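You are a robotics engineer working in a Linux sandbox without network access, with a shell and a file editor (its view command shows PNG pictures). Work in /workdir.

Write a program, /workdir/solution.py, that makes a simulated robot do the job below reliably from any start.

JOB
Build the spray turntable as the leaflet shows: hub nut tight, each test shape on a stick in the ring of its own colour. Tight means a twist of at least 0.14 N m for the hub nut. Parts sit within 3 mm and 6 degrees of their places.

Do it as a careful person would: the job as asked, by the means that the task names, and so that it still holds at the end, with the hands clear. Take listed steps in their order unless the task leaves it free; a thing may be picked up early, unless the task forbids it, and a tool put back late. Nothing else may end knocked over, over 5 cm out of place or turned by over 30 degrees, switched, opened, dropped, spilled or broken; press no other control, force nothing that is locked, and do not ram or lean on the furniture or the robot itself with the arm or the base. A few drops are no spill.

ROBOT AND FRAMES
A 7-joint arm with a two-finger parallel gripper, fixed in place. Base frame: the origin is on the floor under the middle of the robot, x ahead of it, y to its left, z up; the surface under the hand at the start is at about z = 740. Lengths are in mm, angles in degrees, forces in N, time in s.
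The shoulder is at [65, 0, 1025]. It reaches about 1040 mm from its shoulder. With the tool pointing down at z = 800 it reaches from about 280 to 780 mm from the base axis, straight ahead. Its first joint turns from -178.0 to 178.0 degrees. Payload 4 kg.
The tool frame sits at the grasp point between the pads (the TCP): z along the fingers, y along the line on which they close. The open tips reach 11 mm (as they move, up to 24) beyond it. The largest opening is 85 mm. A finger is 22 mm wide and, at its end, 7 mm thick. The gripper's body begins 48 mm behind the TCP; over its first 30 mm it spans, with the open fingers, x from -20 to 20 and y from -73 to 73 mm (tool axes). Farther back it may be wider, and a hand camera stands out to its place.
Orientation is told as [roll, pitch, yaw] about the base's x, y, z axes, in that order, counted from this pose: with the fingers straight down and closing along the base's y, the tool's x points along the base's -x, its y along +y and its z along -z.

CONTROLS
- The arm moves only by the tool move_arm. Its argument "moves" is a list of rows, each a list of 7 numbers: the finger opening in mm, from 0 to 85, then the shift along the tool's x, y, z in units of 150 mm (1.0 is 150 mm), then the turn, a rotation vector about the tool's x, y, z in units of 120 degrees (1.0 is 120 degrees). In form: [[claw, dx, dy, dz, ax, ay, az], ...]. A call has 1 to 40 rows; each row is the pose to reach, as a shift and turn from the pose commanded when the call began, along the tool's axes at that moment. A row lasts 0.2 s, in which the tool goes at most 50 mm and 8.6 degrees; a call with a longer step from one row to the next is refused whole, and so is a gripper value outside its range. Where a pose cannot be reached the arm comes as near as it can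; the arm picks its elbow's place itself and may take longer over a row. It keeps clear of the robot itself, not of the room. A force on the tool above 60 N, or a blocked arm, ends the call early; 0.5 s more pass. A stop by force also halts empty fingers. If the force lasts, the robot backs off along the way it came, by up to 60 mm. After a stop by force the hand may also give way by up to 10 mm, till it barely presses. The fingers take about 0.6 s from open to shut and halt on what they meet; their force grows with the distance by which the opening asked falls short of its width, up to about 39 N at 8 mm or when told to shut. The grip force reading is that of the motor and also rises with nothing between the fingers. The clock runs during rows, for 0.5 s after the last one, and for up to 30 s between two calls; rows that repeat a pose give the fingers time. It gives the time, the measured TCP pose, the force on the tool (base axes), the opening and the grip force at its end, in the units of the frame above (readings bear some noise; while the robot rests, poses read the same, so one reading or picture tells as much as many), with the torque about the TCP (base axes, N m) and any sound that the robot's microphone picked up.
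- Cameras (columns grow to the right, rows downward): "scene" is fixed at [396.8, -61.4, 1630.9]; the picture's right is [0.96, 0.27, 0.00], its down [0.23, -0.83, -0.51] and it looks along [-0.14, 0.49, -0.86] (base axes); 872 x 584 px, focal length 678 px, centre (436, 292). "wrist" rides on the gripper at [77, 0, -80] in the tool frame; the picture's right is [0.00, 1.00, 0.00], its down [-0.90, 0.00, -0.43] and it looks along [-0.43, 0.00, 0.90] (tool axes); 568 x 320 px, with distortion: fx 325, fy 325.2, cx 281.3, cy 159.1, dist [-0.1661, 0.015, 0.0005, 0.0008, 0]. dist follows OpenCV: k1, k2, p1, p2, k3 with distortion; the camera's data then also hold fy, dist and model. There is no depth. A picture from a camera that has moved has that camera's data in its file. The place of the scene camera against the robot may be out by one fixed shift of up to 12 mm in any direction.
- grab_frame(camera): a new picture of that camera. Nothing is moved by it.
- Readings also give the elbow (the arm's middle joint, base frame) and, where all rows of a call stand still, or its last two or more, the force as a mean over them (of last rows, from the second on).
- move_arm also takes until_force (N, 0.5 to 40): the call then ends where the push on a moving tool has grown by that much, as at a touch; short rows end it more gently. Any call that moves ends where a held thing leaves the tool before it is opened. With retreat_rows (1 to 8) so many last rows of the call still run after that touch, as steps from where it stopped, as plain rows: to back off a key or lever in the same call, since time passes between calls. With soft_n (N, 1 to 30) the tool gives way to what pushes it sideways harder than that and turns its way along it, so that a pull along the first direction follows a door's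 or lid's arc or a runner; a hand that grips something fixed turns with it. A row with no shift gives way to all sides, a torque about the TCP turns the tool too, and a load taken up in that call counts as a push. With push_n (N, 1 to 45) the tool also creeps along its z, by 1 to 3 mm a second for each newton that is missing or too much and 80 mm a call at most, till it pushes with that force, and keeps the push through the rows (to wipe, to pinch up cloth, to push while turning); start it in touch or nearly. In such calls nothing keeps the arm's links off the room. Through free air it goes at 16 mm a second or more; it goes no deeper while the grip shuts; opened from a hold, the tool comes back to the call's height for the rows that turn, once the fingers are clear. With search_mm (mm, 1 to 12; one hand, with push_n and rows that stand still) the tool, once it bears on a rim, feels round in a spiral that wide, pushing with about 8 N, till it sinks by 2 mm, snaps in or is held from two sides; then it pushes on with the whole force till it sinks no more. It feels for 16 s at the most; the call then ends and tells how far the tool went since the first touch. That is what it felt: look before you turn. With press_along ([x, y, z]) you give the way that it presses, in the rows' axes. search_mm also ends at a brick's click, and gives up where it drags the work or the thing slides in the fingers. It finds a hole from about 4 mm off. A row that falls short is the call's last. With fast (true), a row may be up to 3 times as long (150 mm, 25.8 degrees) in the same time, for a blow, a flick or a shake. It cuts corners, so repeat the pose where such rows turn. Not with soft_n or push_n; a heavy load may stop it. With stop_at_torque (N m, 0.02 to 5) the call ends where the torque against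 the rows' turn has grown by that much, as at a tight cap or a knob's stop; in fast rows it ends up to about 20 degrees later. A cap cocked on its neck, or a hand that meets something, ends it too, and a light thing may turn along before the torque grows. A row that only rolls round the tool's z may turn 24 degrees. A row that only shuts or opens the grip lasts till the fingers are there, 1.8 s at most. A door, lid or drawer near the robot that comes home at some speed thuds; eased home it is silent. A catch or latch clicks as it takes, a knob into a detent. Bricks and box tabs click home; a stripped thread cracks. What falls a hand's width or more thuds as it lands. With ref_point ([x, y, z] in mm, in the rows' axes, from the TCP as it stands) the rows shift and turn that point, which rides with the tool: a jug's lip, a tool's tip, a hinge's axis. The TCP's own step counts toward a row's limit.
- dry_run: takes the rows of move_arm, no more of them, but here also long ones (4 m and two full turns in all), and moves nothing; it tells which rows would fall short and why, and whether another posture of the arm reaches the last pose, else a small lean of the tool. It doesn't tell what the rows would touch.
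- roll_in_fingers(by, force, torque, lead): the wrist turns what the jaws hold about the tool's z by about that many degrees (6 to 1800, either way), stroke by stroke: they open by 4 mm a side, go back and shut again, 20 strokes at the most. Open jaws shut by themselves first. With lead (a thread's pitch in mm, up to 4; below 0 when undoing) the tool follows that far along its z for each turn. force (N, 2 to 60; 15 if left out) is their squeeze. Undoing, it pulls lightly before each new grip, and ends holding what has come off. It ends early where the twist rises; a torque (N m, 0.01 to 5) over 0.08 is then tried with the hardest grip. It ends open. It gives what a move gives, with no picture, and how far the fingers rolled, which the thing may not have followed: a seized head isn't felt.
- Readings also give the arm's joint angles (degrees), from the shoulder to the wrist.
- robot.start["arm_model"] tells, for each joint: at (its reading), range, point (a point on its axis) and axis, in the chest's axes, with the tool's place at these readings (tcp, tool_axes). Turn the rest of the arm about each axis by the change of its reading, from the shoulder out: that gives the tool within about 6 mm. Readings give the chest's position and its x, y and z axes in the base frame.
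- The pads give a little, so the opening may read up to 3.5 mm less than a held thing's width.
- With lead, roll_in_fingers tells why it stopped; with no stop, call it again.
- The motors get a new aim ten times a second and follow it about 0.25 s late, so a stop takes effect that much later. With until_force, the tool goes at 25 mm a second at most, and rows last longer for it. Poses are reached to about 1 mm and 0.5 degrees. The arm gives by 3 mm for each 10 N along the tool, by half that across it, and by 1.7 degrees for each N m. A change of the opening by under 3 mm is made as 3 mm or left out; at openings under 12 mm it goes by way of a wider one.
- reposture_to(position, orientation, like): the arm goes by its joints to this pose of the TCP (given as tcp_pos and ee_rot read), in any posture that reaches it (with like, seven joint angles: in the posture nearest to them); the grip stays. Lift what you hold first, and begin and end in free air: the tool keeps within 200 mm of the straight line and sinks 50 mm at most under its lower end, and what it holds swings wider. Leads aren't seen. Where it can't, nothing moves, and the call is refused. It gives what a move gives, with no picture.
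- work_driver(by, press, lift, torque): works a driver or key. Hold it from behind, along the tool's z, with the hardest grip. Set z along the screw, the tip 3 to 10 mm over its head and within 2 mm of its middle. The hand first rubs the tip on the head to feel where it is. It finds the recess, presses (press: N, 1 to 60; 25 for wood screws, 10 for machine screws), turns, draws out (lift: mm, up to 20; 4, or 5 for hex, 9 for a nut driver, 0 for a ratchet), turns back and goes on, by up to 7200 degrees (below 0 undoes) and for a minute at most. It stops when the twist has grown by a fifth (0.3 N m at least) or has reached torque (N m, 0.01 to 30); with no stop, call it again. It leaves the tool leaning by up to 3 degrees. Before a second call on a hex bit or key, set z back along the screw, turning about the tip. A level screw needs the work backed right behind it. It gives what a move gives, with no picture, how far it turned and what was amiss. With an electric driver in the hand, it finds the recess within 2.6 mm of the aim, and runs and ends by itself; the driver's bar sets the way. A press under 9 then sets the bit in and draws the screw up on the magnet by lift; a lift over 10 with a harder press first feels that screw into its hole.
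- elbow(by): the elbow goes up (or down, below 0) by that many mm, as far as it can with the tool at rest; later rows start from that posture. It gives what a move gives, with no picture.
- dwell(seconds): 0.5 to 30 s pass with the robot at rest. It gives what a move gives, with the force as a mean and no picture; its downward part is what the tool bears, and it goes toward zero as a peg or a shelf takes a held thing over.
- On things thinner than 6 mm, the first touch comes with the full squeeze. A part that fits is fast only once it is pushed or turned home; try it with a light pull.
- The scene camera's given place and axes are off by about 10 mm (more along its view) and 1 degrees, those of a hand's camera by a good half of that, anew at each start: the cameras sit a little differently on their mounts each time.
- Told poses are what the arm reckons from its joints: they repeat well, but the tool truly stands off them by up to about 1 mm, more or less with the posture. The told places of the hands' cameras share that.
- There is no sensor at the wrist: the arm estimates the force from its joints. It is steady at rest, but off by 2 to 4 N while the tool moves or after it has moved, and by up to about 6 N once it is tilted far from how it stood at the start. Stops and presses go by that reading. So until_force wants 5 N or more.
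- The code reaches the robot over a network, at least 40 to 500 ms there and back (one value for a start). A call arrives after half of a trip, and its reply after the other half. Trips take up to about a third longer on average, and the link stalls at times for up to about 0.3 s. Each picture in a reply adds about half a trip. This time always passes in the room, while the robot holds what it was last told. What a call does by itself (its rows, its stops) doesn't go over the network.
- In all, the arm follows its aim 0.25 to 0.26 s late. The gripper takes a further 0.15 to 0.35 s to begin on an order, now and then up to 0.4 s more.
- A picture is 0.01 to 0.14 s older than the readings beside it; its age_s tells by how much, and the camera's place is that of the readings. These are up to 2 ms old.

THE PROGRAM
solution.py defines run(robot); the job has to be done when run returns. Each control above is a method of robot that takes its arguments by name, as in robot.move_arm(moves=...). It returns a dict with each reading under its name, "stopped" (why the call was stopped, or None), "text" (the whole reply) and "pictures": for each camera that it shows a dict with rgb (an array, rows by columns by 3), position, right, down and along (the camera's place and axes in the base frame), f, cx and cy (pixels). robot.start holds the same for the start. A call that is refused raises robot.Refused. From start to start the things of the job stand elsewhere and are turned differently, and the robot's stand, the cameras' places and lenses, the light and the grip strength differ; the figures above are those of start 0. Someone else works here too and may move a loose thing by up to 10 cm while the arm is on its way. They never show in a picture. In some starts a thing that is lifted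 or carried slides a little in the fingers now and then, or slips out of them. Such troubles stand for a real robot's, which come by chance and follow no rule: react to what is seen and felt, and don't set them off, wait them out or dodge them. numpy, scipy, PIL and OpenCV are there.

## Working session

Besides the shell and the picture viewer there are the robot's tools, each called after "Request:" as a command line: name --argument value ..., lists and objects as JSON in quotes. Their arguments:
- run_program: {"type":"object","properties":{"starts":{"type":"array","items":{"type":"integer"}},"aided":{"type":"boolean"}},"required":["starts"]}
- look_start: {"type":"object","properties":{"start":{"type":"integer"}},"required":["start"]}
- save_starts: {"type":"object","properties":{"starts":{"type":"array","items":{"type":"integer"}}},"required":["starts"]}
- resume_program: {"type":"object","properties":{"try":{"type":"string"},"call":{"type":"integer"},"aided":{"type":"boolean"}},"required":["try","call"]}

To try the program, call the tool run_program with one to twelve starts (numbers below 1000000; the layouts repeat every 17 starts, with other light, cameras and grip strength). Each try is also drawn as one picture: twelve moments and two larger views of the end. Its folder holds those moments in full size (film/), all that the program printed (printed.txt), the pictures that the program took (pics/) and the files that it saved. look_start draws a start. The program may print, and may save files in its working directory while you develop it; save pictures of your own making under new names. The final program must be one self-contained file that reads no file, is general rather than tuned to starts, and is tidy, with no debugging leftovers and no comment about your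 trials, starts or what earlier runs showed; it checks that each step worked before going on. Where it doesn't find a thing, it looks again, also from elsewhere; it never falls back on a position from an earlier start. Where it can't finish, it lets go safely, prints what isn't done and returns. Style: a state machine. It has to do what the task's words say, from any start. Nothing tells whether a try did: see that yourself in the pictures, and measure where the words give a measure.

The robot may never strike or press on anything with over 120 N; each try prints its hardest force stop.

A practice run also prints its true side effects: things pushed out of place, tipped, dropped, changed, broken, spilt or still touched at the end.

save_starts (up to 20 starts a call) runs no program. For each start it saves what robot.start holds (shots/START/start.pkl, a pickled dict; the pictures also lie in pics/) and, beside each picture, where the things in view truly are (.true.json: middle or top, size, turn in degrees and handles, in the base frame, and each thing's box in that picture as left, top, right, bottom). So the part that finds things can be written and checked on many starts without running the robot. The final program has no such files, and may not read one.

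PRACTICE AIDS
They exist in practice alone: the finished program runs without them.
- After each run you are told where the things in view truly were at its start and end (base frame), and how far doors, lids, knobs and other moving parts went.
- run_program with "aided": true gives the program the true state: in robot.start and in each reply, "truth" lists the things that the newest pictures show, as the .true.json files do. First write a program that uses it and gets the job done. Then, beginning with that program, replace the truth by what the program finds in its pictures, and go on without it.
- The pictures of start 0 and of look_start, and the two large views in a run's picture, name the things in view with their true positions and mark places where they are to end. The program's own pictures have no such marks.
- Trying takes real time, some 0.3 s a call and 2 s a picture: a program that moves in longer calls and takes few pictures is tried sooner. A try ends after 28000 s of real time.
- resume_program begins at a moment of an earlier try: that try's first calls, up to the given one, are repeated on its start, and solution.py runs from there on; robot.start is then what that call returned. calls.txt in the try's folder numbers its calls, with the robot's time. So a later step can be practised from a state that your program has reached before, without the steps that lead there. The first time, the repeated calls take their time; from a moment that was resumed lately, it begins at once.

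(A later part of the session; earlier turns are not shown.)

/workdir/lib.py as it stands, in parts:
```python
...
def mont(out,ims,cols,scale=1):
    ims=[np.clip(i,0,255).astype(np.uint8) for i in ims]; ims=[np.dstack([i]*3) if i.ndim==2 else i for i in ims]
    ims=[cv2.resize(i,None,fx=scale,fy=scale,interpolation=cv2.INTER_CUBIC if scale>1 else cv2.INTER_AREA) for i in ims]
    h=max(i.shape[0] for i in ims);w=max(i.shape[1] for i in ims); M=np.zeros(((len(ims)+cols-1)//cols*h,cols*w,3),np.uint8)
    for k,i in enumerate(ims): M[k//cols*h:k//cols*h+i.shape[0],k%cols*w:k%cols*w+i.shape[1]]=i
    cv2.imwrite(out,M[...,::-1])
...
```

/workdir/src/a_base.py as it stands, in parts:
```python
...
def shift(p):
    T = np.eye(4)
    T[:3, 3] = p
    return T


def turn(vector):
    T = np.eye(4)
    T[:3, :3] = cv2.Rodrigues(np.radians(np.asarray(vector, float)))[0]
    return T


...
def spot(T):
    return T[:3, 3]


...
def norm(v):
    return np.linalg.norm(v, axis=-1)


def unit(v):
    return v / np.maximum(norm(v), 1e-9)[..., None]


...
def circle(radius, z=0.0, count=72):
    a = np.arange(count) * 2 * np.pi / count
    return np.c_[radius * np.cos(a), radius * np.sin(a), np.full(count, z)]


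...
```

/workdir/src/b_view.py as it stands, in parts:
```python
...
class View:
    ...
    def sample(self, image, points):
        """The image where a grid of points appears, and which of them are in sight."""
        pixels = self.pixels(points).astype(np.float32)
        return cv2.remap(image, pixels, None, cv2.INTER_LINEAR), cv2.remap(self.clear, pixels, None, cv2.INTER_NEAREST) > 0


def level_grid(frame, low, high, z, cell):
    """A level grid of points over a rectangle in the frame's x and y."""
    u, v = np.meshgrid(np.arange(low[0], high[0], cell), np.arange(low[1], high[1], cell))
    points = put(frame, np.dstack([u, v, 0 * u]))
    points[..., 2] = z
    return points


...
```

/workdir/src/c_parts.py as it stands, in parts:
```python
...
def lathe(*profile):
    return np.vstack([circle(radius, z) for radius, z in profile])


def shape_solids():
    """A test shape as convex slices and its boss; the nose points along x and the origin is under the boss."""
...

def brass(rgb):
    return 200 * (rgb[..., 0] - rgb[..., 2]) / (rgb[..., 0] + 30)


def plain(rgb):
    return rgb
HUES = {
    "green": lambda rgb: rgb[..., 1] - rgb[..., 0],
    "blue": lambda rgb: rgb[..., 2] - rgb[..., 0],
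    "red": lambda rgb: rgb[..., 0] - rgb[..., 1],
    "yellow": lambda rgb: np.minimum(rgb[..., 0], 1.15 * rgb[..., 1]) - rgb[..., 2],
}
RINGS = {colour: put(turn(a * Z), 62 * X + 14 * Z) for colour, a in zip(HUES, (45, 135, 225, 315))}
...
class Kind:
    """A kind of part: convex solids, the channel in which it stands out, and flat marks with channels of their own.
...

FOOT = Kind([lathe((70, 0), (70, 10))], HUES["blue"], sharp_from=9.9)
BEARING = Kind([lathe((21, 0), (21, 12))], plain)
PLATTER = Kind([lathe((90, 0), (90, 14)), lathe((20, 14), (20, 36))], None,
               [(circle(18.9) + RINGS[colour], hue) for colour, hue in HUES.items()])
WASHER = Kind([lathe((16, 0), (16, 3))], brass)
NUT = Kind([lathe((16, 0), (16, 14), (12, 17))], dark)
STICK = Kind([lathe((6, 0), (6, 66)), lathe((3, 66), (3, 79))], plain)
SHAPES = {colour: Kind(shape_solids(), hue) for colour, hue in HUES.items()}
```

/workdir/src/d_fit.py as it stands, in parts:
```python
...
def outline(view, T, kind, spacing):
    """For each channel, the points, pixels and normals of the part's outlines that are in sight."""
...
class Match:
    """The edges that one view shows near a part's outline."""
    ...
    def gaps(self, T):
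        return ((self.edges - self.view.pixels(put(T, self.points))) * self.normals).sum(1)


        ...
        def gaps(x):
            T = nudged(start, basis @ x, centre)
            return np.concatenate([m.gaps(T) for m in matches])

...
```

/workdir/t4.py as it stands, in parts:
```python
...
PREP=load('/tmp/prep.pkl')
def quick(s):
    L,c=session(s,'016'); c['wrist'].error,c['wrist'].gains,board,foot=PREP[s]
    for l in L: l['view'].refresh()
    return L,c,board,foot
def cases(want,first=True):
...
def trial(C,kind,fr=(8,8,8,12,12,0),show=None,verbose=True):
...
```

View /workdir/v/a.png

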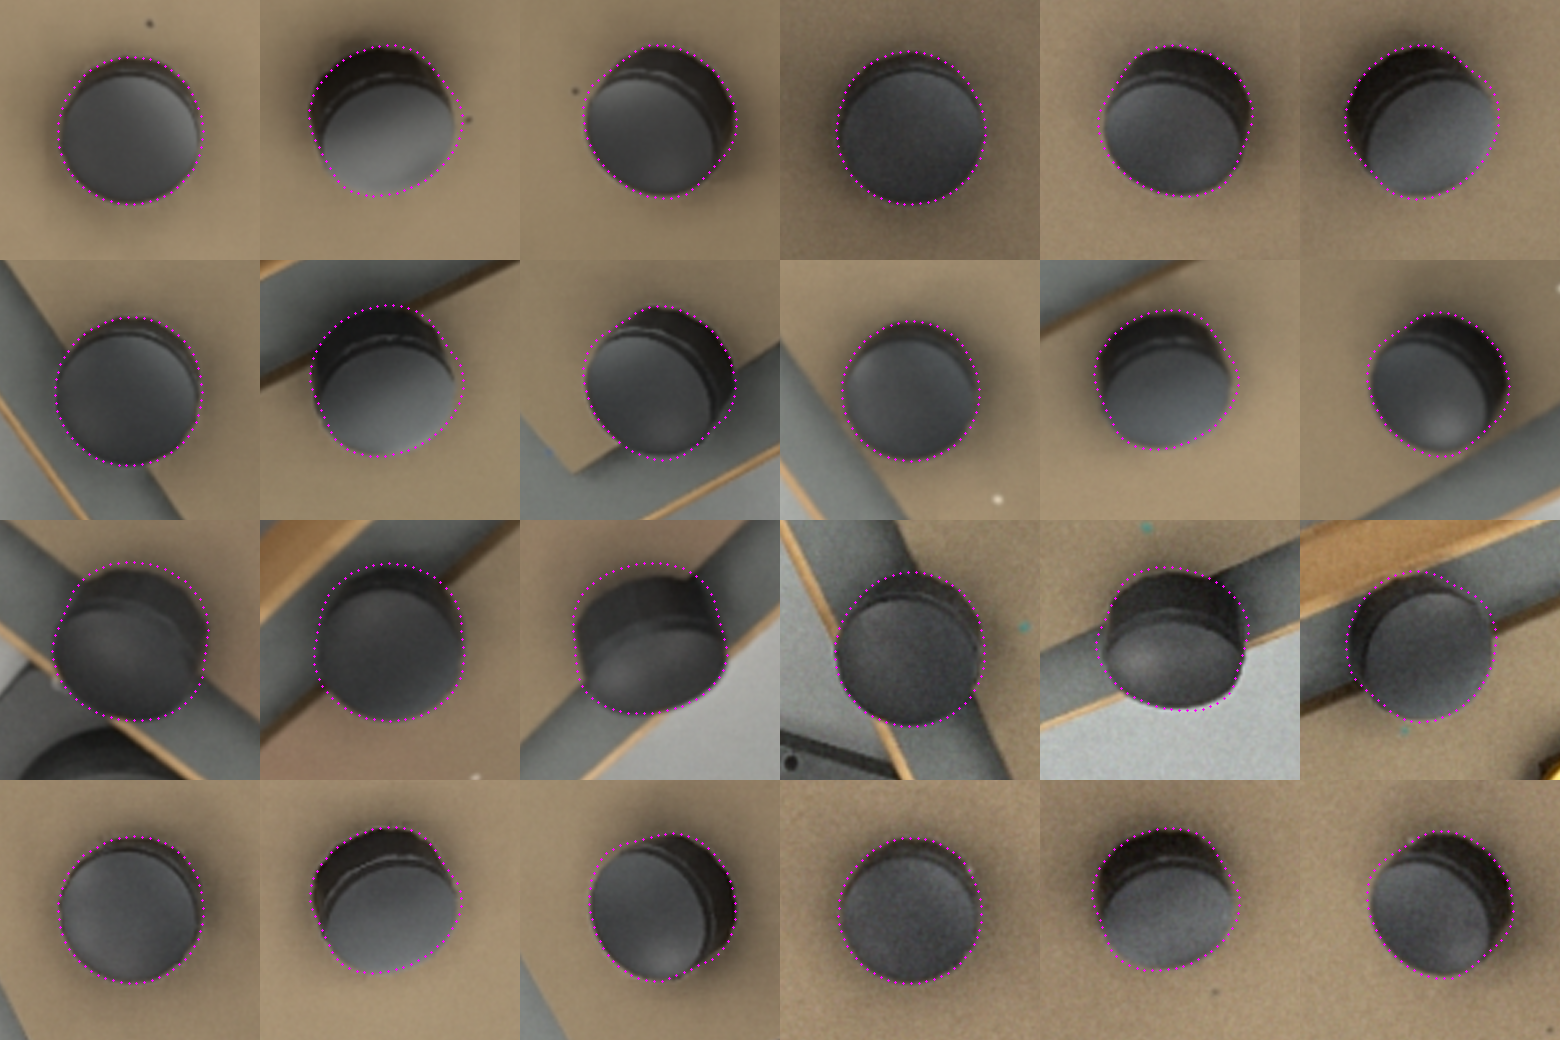

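```bash
cd /workdir; cat >> t4.py <<'EOF'
def tune(C,make,p0,fr=(3,3,0,0,0,0),iters=3,doubt=2.0):
    p=np.array(p0,float); C=[c for c in C if c[2]['tilt']==0]
    for it in range(iters):
        kind=make(p); A=[];b=[]
        for s,views,th in C:
            cen=np.array(th['centre']); T0=shift([*cen[:2],th['foot_top_z'][0]])@turn(th['yaw']*Z); T=fit(kind,views,T0,fr,(4,3,2))
            for v in views:
                m=Match(v,T,kind,2.5); g=m.gaps(T)
                def signed(k):
                    o=list(outline(v,T,k,0.7)); px=np.vstack([x[2] for x in o]); n=np.vstack([x[3] for x in o])
                    i=norm(m.edges[:,None]-px[None]).argmin(1); return ((m.edges-px[i])*n[i]).sum(1)
                g=signed(kind); J=np.array([(signed(make(p+0.15*e))-g)/0.15 for e in np.eye(len(p))]).T
                w=np.sqrt(m.weights/(1+(g/0.6)**2)); A.append(np.clip(J,-4,4)*w[:,None]); b.append(g*w)
        A=np.vstack(A);b=np.concatenate(b); p=p-np.linalg.solve(A.T@A+np.eye(len(p))*doubt,A.T@b); print(p,np.sqrt(np.mean(b**2)))
    return p
EOF
python - <<'EOF'
from t4 import *
C=list(cases('thrust bearing'))
mk=lambda p:Kind([lathe((21,0),(21,12))],None,[(circle(p[0],p[1]),plain)])
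p=tune(C,mk,[20.8,11.5]); trial(C,mk(p))
C=list(cases('hub nut'))
mk=lambda p:Kind([lathe((p[0],0),(p[1],12),(p[2],p[3]),(p[4],17))],dark)
p=tune(C,mk,[15.3,15.5,15.5,15,11],iters=5); trial(C,mk(p))
C=list(cases('washer')); trial(C,WASHER,(8,8,8,0,0,0),show=(2.6,50))
EOF
```

```text
[20.81 11.35] 0.3514435304767344
[20.82 11.28] 0.3413678963687259
[20.84 11.24] 0.3379025079977525
1 err [ 0.23  0.56 -0.03] tilt 0.5 0 yaw 3.0 agree 0.90 gap 0.17 0.46
6 err [ 0.81  0.02 -0.22] tilt 0.3 0 yaw 3.0 agree 0.86 gap 0.15 0.46
9 err [-0.35  0.1   0.16] tilt 1.1 0 yaw 3.0 agree 0.85 gap -0.01 0.53
14 err [-0.1   0.16 -0.4 ] tilt 0.5 0 yaw 3.0 agree 0.86 gap 0.14 0.39
2 err [ 0.51 -0.1  -0.29] tilt 1.1 0 yaw 3.0 agree 0.90 gap 0.13 0.50
8 err [0.49 0.83 0.11] tilt 0.3 0 yaw 3.0 agree 0.91 gap -0.01 0.34
11 err [ 0.06 -0.03  0.33] tilt 13.8 15 yaw 3.1 agree 0.92 gap -0.08 0.44
4 err [ 0.55 -0.19  0.59] tilt 0.7 0 yaw 3.0 agree 0.90 gap 0.04 0.36
mean [0.27 0.17 0.03 0.42 0.89 0.07] rms [0.45 0.37 0.31 0.78]
[15.44 15.76 15.52 13.64 11.  ] 0.4244754725786623
[15.52 15.91 15.3  13.7  11.  ] 0.343076165384325
[15.56 15.88 15.17 13.8  11.  ] 0.31765976190039963
[15.58 15.86 15.11 13.84 11.  ] 0.3124936595898078
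[15.59 15.84 15.07 13.87 11.  ] 0.3114447043961911
1 err [-0.5   0.7   0.92] tilt 0.8 0 yaw 3.0 agree 0.85 gap -0.03 0.49
6 err [ 0.49  0.08 -0.11] tilt 1.5 0 yaw 3.0 agree 0.90 gap 0.16 0.32
9 err [ 0.41 -0.22  0.62] tilt 1.5 0 yaw 3.0 agree 0.81 gap -0.03 0.54
14 err [0.13 0.99 0.36] tilt 0.9 0 yaw 3.0 agree 0.91 gap -0.08 0.37
2 err [ 0.77 -0.5  -0.63] tilt 23.8 23 yaw 4.1 agree 0.84 gap -0.04 0.56
8 err [-0.06  0.53  0.29] tilt 14.7 15 yaw 2.6 agree 0.86 gap -0.09 0.41
11 err [-0.27  0.05  0.26] tilt 0.8 0 yaw 3.0 agree 0.94 gap 0.03 0.35
4 err [ 0.33 -0.18  1.03] tilt 0.8 0 yaw 3.0 agree 0.93 gap -0.01 0.31
mean [ 0.16  0.18  0.34  0.85  0.88 -0.01] rms [0.43 0.51 0.61 1.  ]
1 err [-0.1   0.34  0.67] tilt 0.0 0 yaw 3.0 agree 0.67 gap -0.10 0.94
6 err [-0.04 -0.02 -0.45] tilt 0.0 0 yaw 3.0 agree 0.86 gap 0.30 0.68
9 err [0.13 0.31 0.16] tilt 0.0 0 yaw 3.0 agree 0.86 gap 0.07 0.77
14 err [ 0.44  0.09 -0.15] tilt 0.0 0 yaw 3.0 agree 0.91 gap 0.16 0.57
2 err [ 0.38 -0.22  0.58] tilt 0.0 0 yaw 3.0 agree 0.84 gap 0.32 0.60
8 err [0.11 0.13 0.53] tilt 0.0 0 yaw 3.0 agree 0.87 gap 0.32 0.61
11 err [-0.11  0.    0.51] tilt 0.0 0 yaw 3.0 agree 0.91 gap 0.32 0.49
4 err [ 0.37 -0.3   1.27] tilt 0.0 0 yaw 3.0 agree 0.85 gap 0.47 0.71
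mean [0.15 0.04 0.39 0.   0.85 0.23] rms [0.26 0.22 0.63 0.  ]
```

View /workdir/v/a.png

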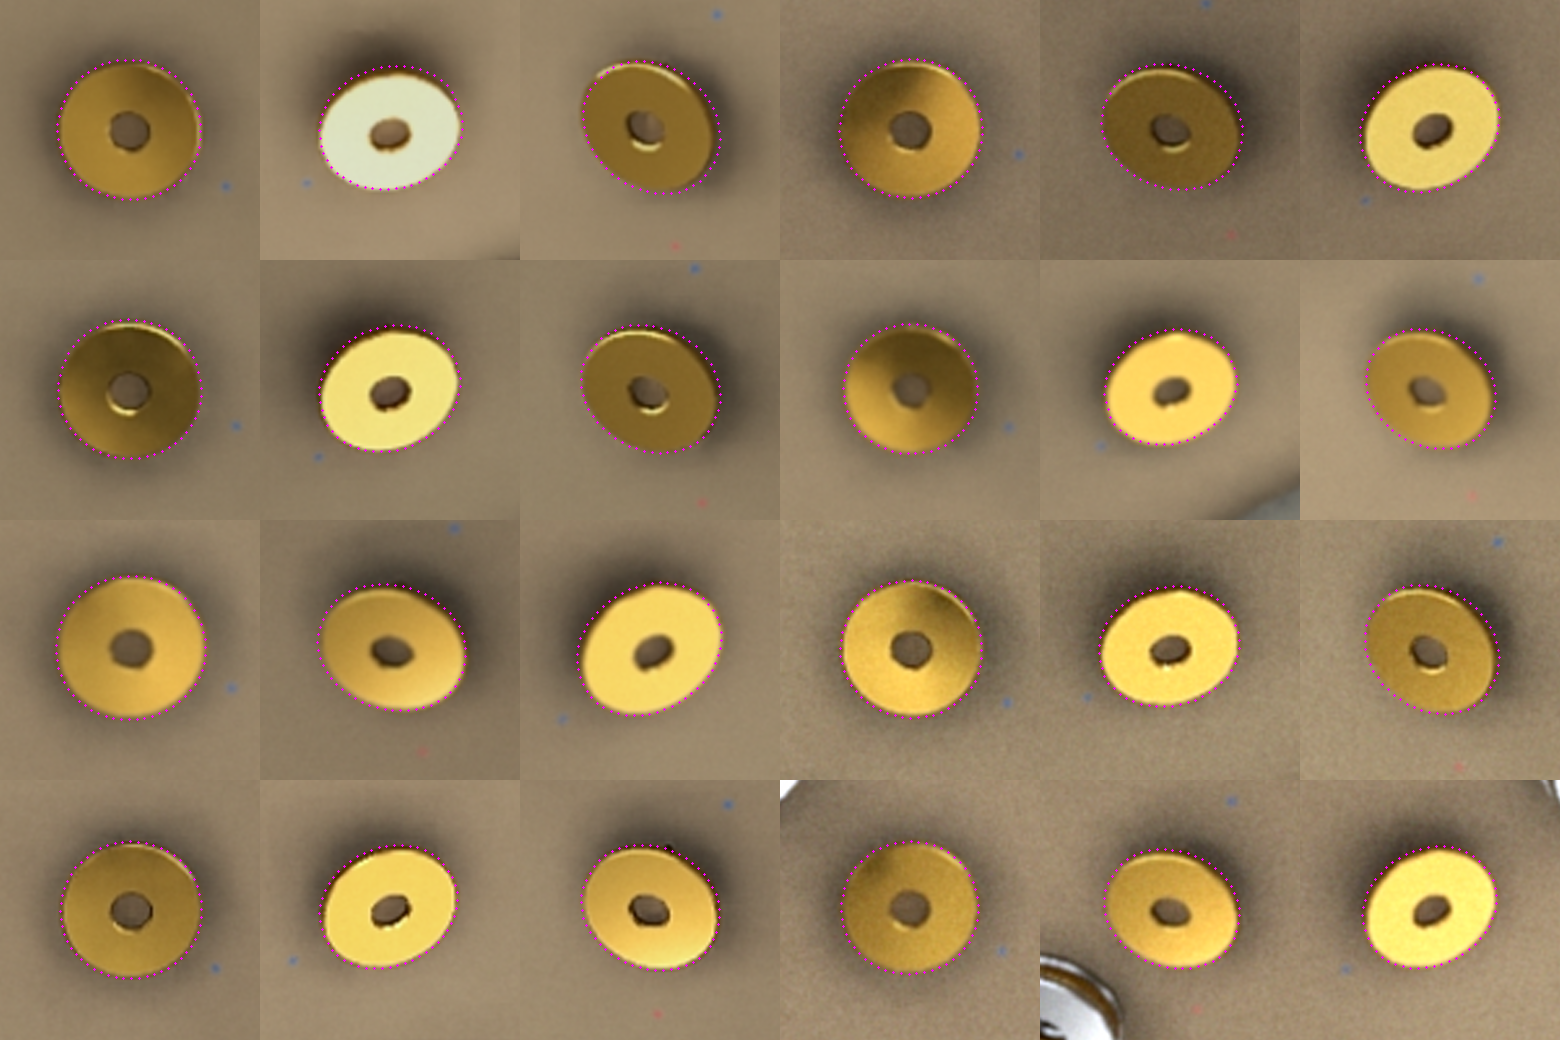

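```bash
cd /workdir; python - <<'EOF'
from t4 import *
C=list(cases('washer'))
mk=lambda p:Kind([lathe((16,0),(16,3))],None,[(circle(p[0],p[1]),plain)])
p=tune(C,mk,[15.8,2.7]); trial(C,mk(p))
C=list(cases('platter'))
mk=lambda p:Kind(PLATTER.solids,None,[(circle(p[0])+RINGS[c]+(p[1]-14)*Z,h) for c,h in HUES.items()])
p=tune(C,mk,[18.9,14],fr=(3,3,0,0,0,3)); trial(C,mk(p),(8,8,8,3,3,10))
C=list(cases('holding stick')); trial(C,STICK,(8,8,8,5,5,0),show=(2,65))
EOF
```

```text
[15.76  2.45] 0.3774987030896718
[15.74  2.33] 0.35357217816671493
[15.74  2.27] 0.3482668381742974
1 err [0.33 0.52 1.1 ] tilt 1.3 0 yaw 3.0 agree 0.83 gap 0.20 0.65
6 err [-0.23  0.34 -0.44] tilt 0.6 0 yaw 3.0 agree 0.91 gap 0.20 0.46
9 err [0.19 0.08 0.58] tilt 1.2 0 yaw 3.0 agree 0.88 gap -0.11 0.49
14 err [ 0.53 -0.    0.27] tilt 2.1 0 yaw 3.0 agree 0.86 gap -0.15 0.49
2 err [ 0.51 -0.09  0.49] tilt 0.8 0 yaw 3.0 agree 0.89 gap 0.19 0.53
8 err [0.19 0.47 0.39] tilt 0.7 0 yaw 3.0 agree 0.95 gap 0.08 0.32
11 err [0.05 0.09 0.2 ] tilt 0.3 0 yaw 3.0 agree 0.94 gap 0.14 0.50
4 err [ 0.48 -0.18  1.03] tilt 0.4 0 yaw 3.0 agree 0.92 gap 0.11 0.46
mean [0.26 0.15 0.45 0.92 0.9  0.08] rms [0.36 0.29 0.64 1.08]
[18.75 14.11] 0.3194001571247927
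[18.7  14.16] 0.2896961154030925
[18.68 14.19] 0.28658703436484584
1 err [-0.91  0.5   1.01] tilt 0.1 0 yaw -0.2 agree 0.97 gap 0.01 0.31
6 err [ 0.05  0.31 -0.16] tilt 0.2 0 yaw -0.4 agree 0.96 gap 0.05 0.32
9 err [-0.38 -0.18 -0.59] tilt 0.1 0 yaw 0.4 agree 0.98 gap 0.06 0.24
14 err [-0.37  0.6  -0.12] tilt 0.1 0 yaw 0.4 agree 0.95 gap -0.18 0.34
2 err [ 0.3  -0.13 -0.71] tilt 0.3 0 yaw 0.2 agree 0.95 gap -0.08 0.39
8 err [-0.6   0.23  0.3 ] tilt 0.2 0 yaw 0.1 agree 0.96 gap 0.01 0.30
11 err [-0.3   0.04  0.08] tilt 0.1 0 yaw -0.2 agree 0.98 gap 0.06 0.18
4 err [ 0.31 -0.15  0.69] tilt 0.6 0 yaw 0.6 agree 0.95 gap -0.13 0.35
mean [-0.24  0.15  0.06  0.19  0.96 -0.03] rms [0.47 0.32 0.56 0.26]
1 err [ 0.14  1.01 -5.77] tilt 0.2 0 yaw 3.0 agree 0.65 gap -0.02 0.66
6 err [ 0.47  0.37 -5.64] tilt 0.2 0 yaw 3.0 agree 0.62 gap -0.02 0.55
9 err [-0.32 -0.78 -5.29] tilt 0.3 0 yaw 3.0 agree 0.59 gap -0.04 0.85
14 err [ 0.12  0.49 -5.15] tilt 0.6 0 yaw 3.0 agree 0.59 gap 0.03 0.76
2 err [ 0.42 -0.35 -0.76] tilt 0.5 0 yaw 3.0 agree 0.47 gap -0.23 1.19
8 err [ 0.17  0.73 -4.71] tilt 0.5 0 yaw 3.0 agree 0.60 gap -0.13 0.75
11 err [-0.04 -0.5  -4.23] tilt 0.5 0 yaw 3.0 agree 0.63 gap -0.17 0.65
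4 err [ 0.21 -0.82 -4.25] tilt 0.5 0 yaw 3.0 agree 0.62 gap -0.03 0.71
mean [ 0.15  0.02 -4.47  0.43  0.59 -0.08] rms [0.27 0.67 4.72 0.46]
```

View /workdir/v/a.png

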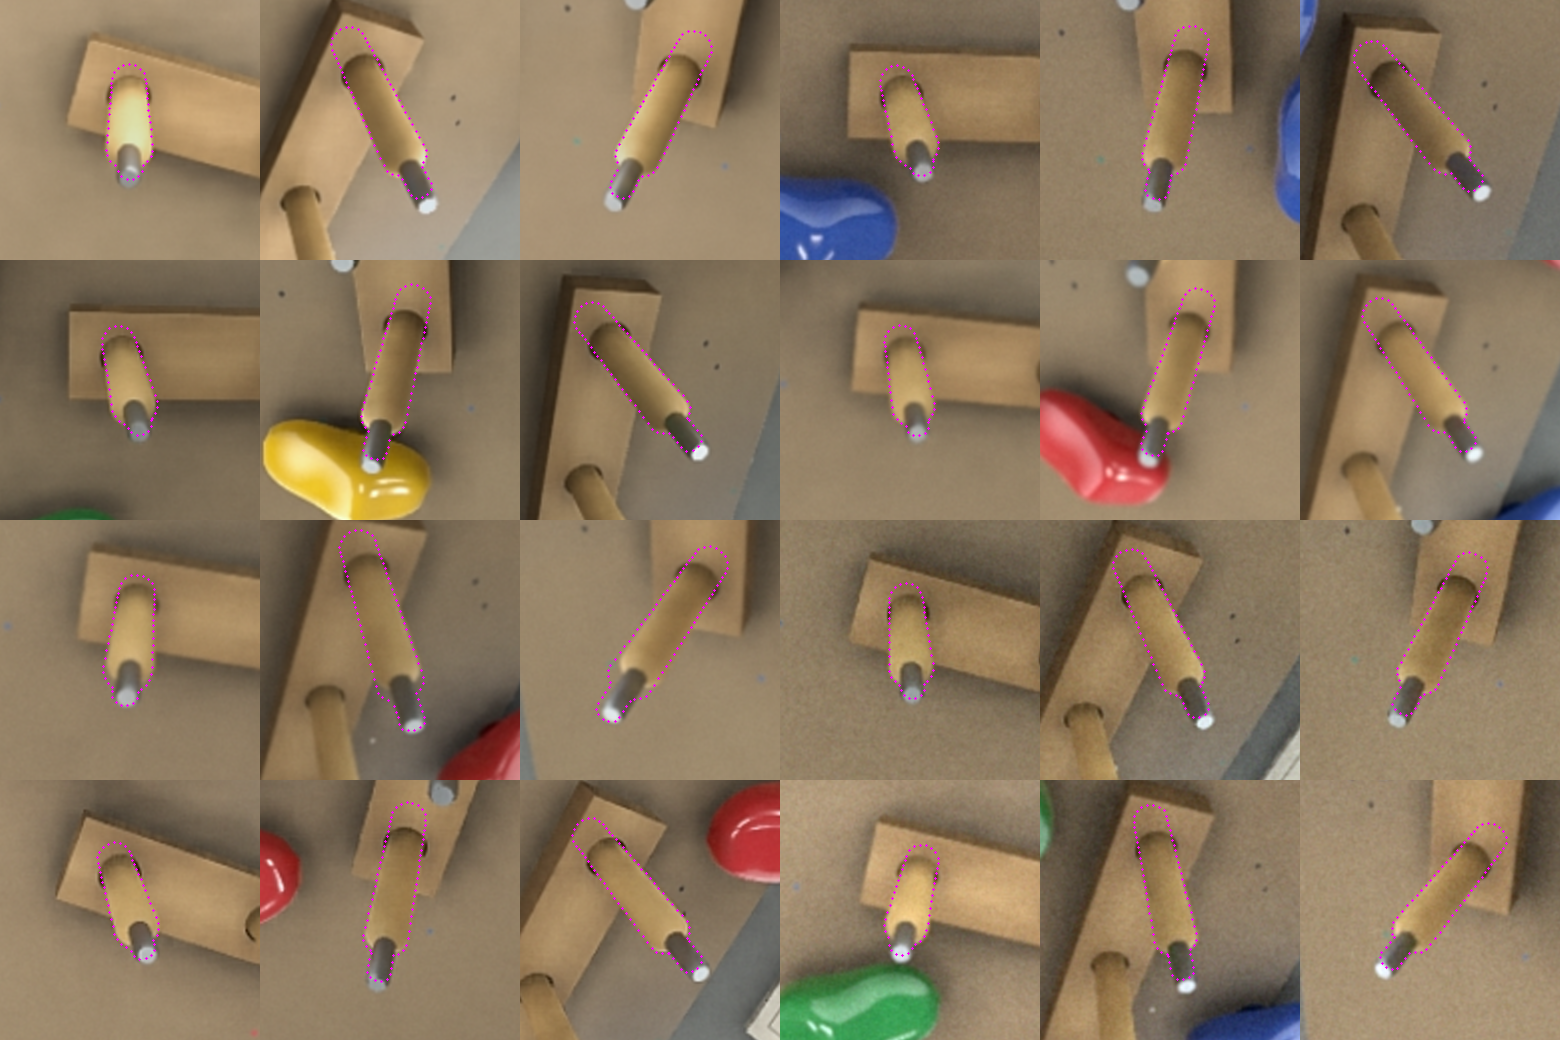

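```bash
cd /workdir; python - <<'EOF'
from t4 import *
C=list(cases('holding stick',False))
mk=lambda p:Kind([lathe((p[0],0),(p[0],p[1]),(p[2],p[3])),lathe((p[4],p[3]),(p[4],p[5]))],plain,sharp_from=20)
p=tune(C,mk,[6,60,4.5,62,2.8,79],iters=5); trial(C,mk(p),(8,8,8,5,5,0),verbose=False)
trial(C[::2],mk(p),(8,8,8,5,5,0),show=(2,65))
EOF
```

```text
[ 6.01 59.98  4.47 62.    2.77 78.48] 0.36160310998505746
[ 6.01 59.99  4.57 61.87  2.75 78.29] 0.3503620828539464
[ 6.01 59.97  4.64 61.84  2.73 78.19] 0.348697134187605
[ 6.01 59.95  4.73 61.8   2.72 78.13] 0.3482527205546289
[ 6.01 59.92  4.84 61.75  2.72 78.09] 0.3472591107231627
mean [ 0.29 -0.12 -0.7   0.46  0.77  0.02] rms [0.37 0.6  1.28 0.53]
1 err [ 0.23  1.06 -0.66] tilt 0.5 0 yaw 3.0 agree 0.86 gap 0.10 0.38
6 err [ 0.54  0.38 -0.93] tilt 0.1 0 yaw 3.0 agree 0.82 gap 0.14 0.39
9 err [-0.19 -0.68 -0.16] tilt 0.1 0 yaw 3.0 agree 0.78 gap 0.13 0.63
14 err [ 0.41  0.59 -0.27] tilt 0.1 0 yaw 3.0 agree 0.79 gap 0.06 0.52
2 err [ 0.4  -0.31 -0.58] tilt 0.5 0 yaw 3.0 agree 0.64 gap -0.18 0.81
8 err [ 0.46  0.79 -2.89] tilt 0.9 0 yaw 3.0 agree 0.72 gap 0.02 0.68
11 err [ 0.03 -0.53 -0.36] tilt 0.5 0 yaw 3.0 agree 0.74 gap -0.10 0.58
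4 err [ 0.29 -0.79  0.61] tilt 0.5 0 yaw 3.0 agree 0.80 gap -0.03 0.46
mean [ 0.27  0.06 -0.66  0.41  0.77  0.02] rms [0.36 0.68 1.15 0.49]
```

View /workdir/v/a.png

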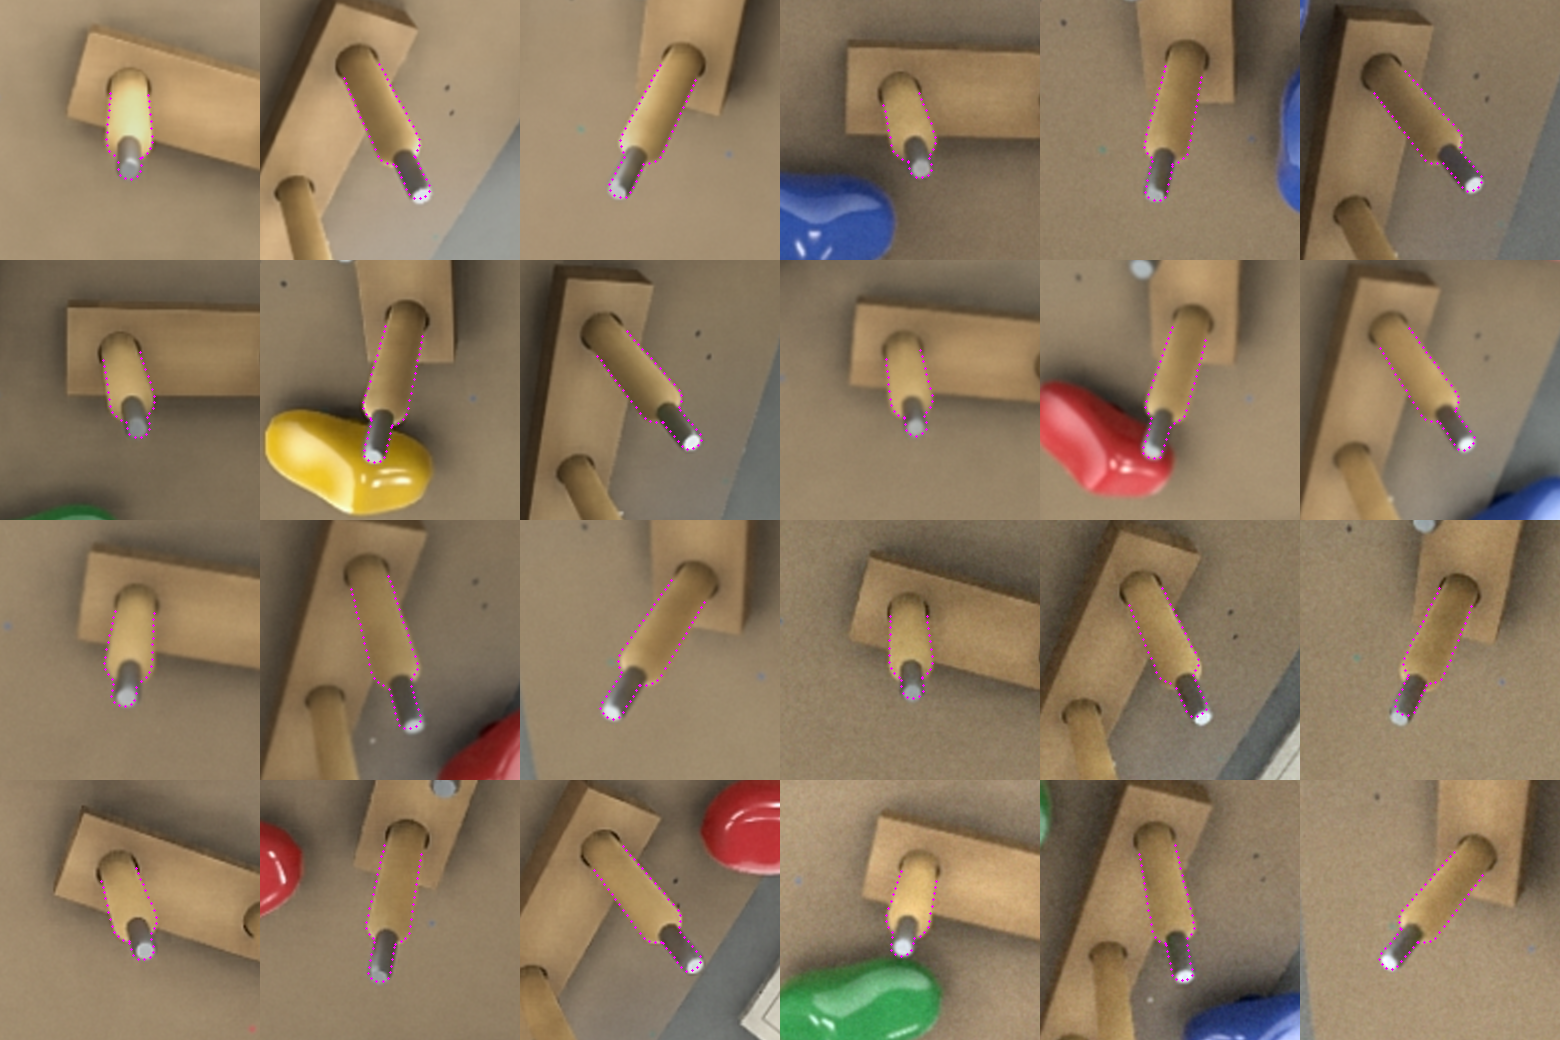

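```bash
cd /workdir; python - <<'EOF'
import re
s=open('src/c_parts.py').read()
i=s.index('FOOT = Kind')
s=s[:i]+'''FOOT = Kind([lathe((70, 0), (70, 10))], HUES["blue"], sharp_from=9.9)
BEARING = Kind([lathe((21, 0), (21, 12))], None, [(circle(20.8, 11.3), plain)])
PLATTER = Kind([lathe((90, 0), (90, 14)), lathe((20, 14), (20, 36))], None,
               [(circle(18.7) + RINGS[colour], hue) for colour, hue in HUES.items()])
WASHER = Kind([lathe((16, 0), (16, 3))], None, [(circle(15.75, 2.3), plain)])
NUT = Kind([lathe((15.6, 0), (15.85, 12), (15.1, 13.9), (11, 17))], dark)
STICK = Kind([lathe((6, 0), (6, 60), (4.8, 61.7)), lathe((2.7, 61.7), (2.7, 78.2))], plain, sharp_from=20)
SHAPES = {colour: Kind(shape_solids(), hue) for colour, hue in HUES.items()}
'''
s=s.replace('''def brass(rgb):
    return 200 * (rgb[..., 0] - rgb[..., 2]) / (rgb[..., 0] + 30)


''','')
open('src/c_parts.py','w').write(s)
EOF
python - <<'EOF'
from t4 import *
ims=[];ims2=[]
for s in PREP:
    L,c,board,foot=quick(s)
    V=[l['view'] for l in L if l['tag'] in('survey','high')]
    G=level_grid(board,(-560,-260),(560,300),752,1.5)
    acc=np.zeros(G.shape,np.float32);best=np.full(G.shape[:2],-1.0)
    for v in V:
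        rgb,seen=v.sample(v.rgb,G); q=unit(spot(v.pose)-G)[...,2]*seen; m=q>best; acc[m]=rgb[m]*seen[m][:,None]; best=np.maximum(best,q)
    ims.append(acc[::-1])
mont('v/a.png',ims,2)
EOF
```

```text
(no output)
```

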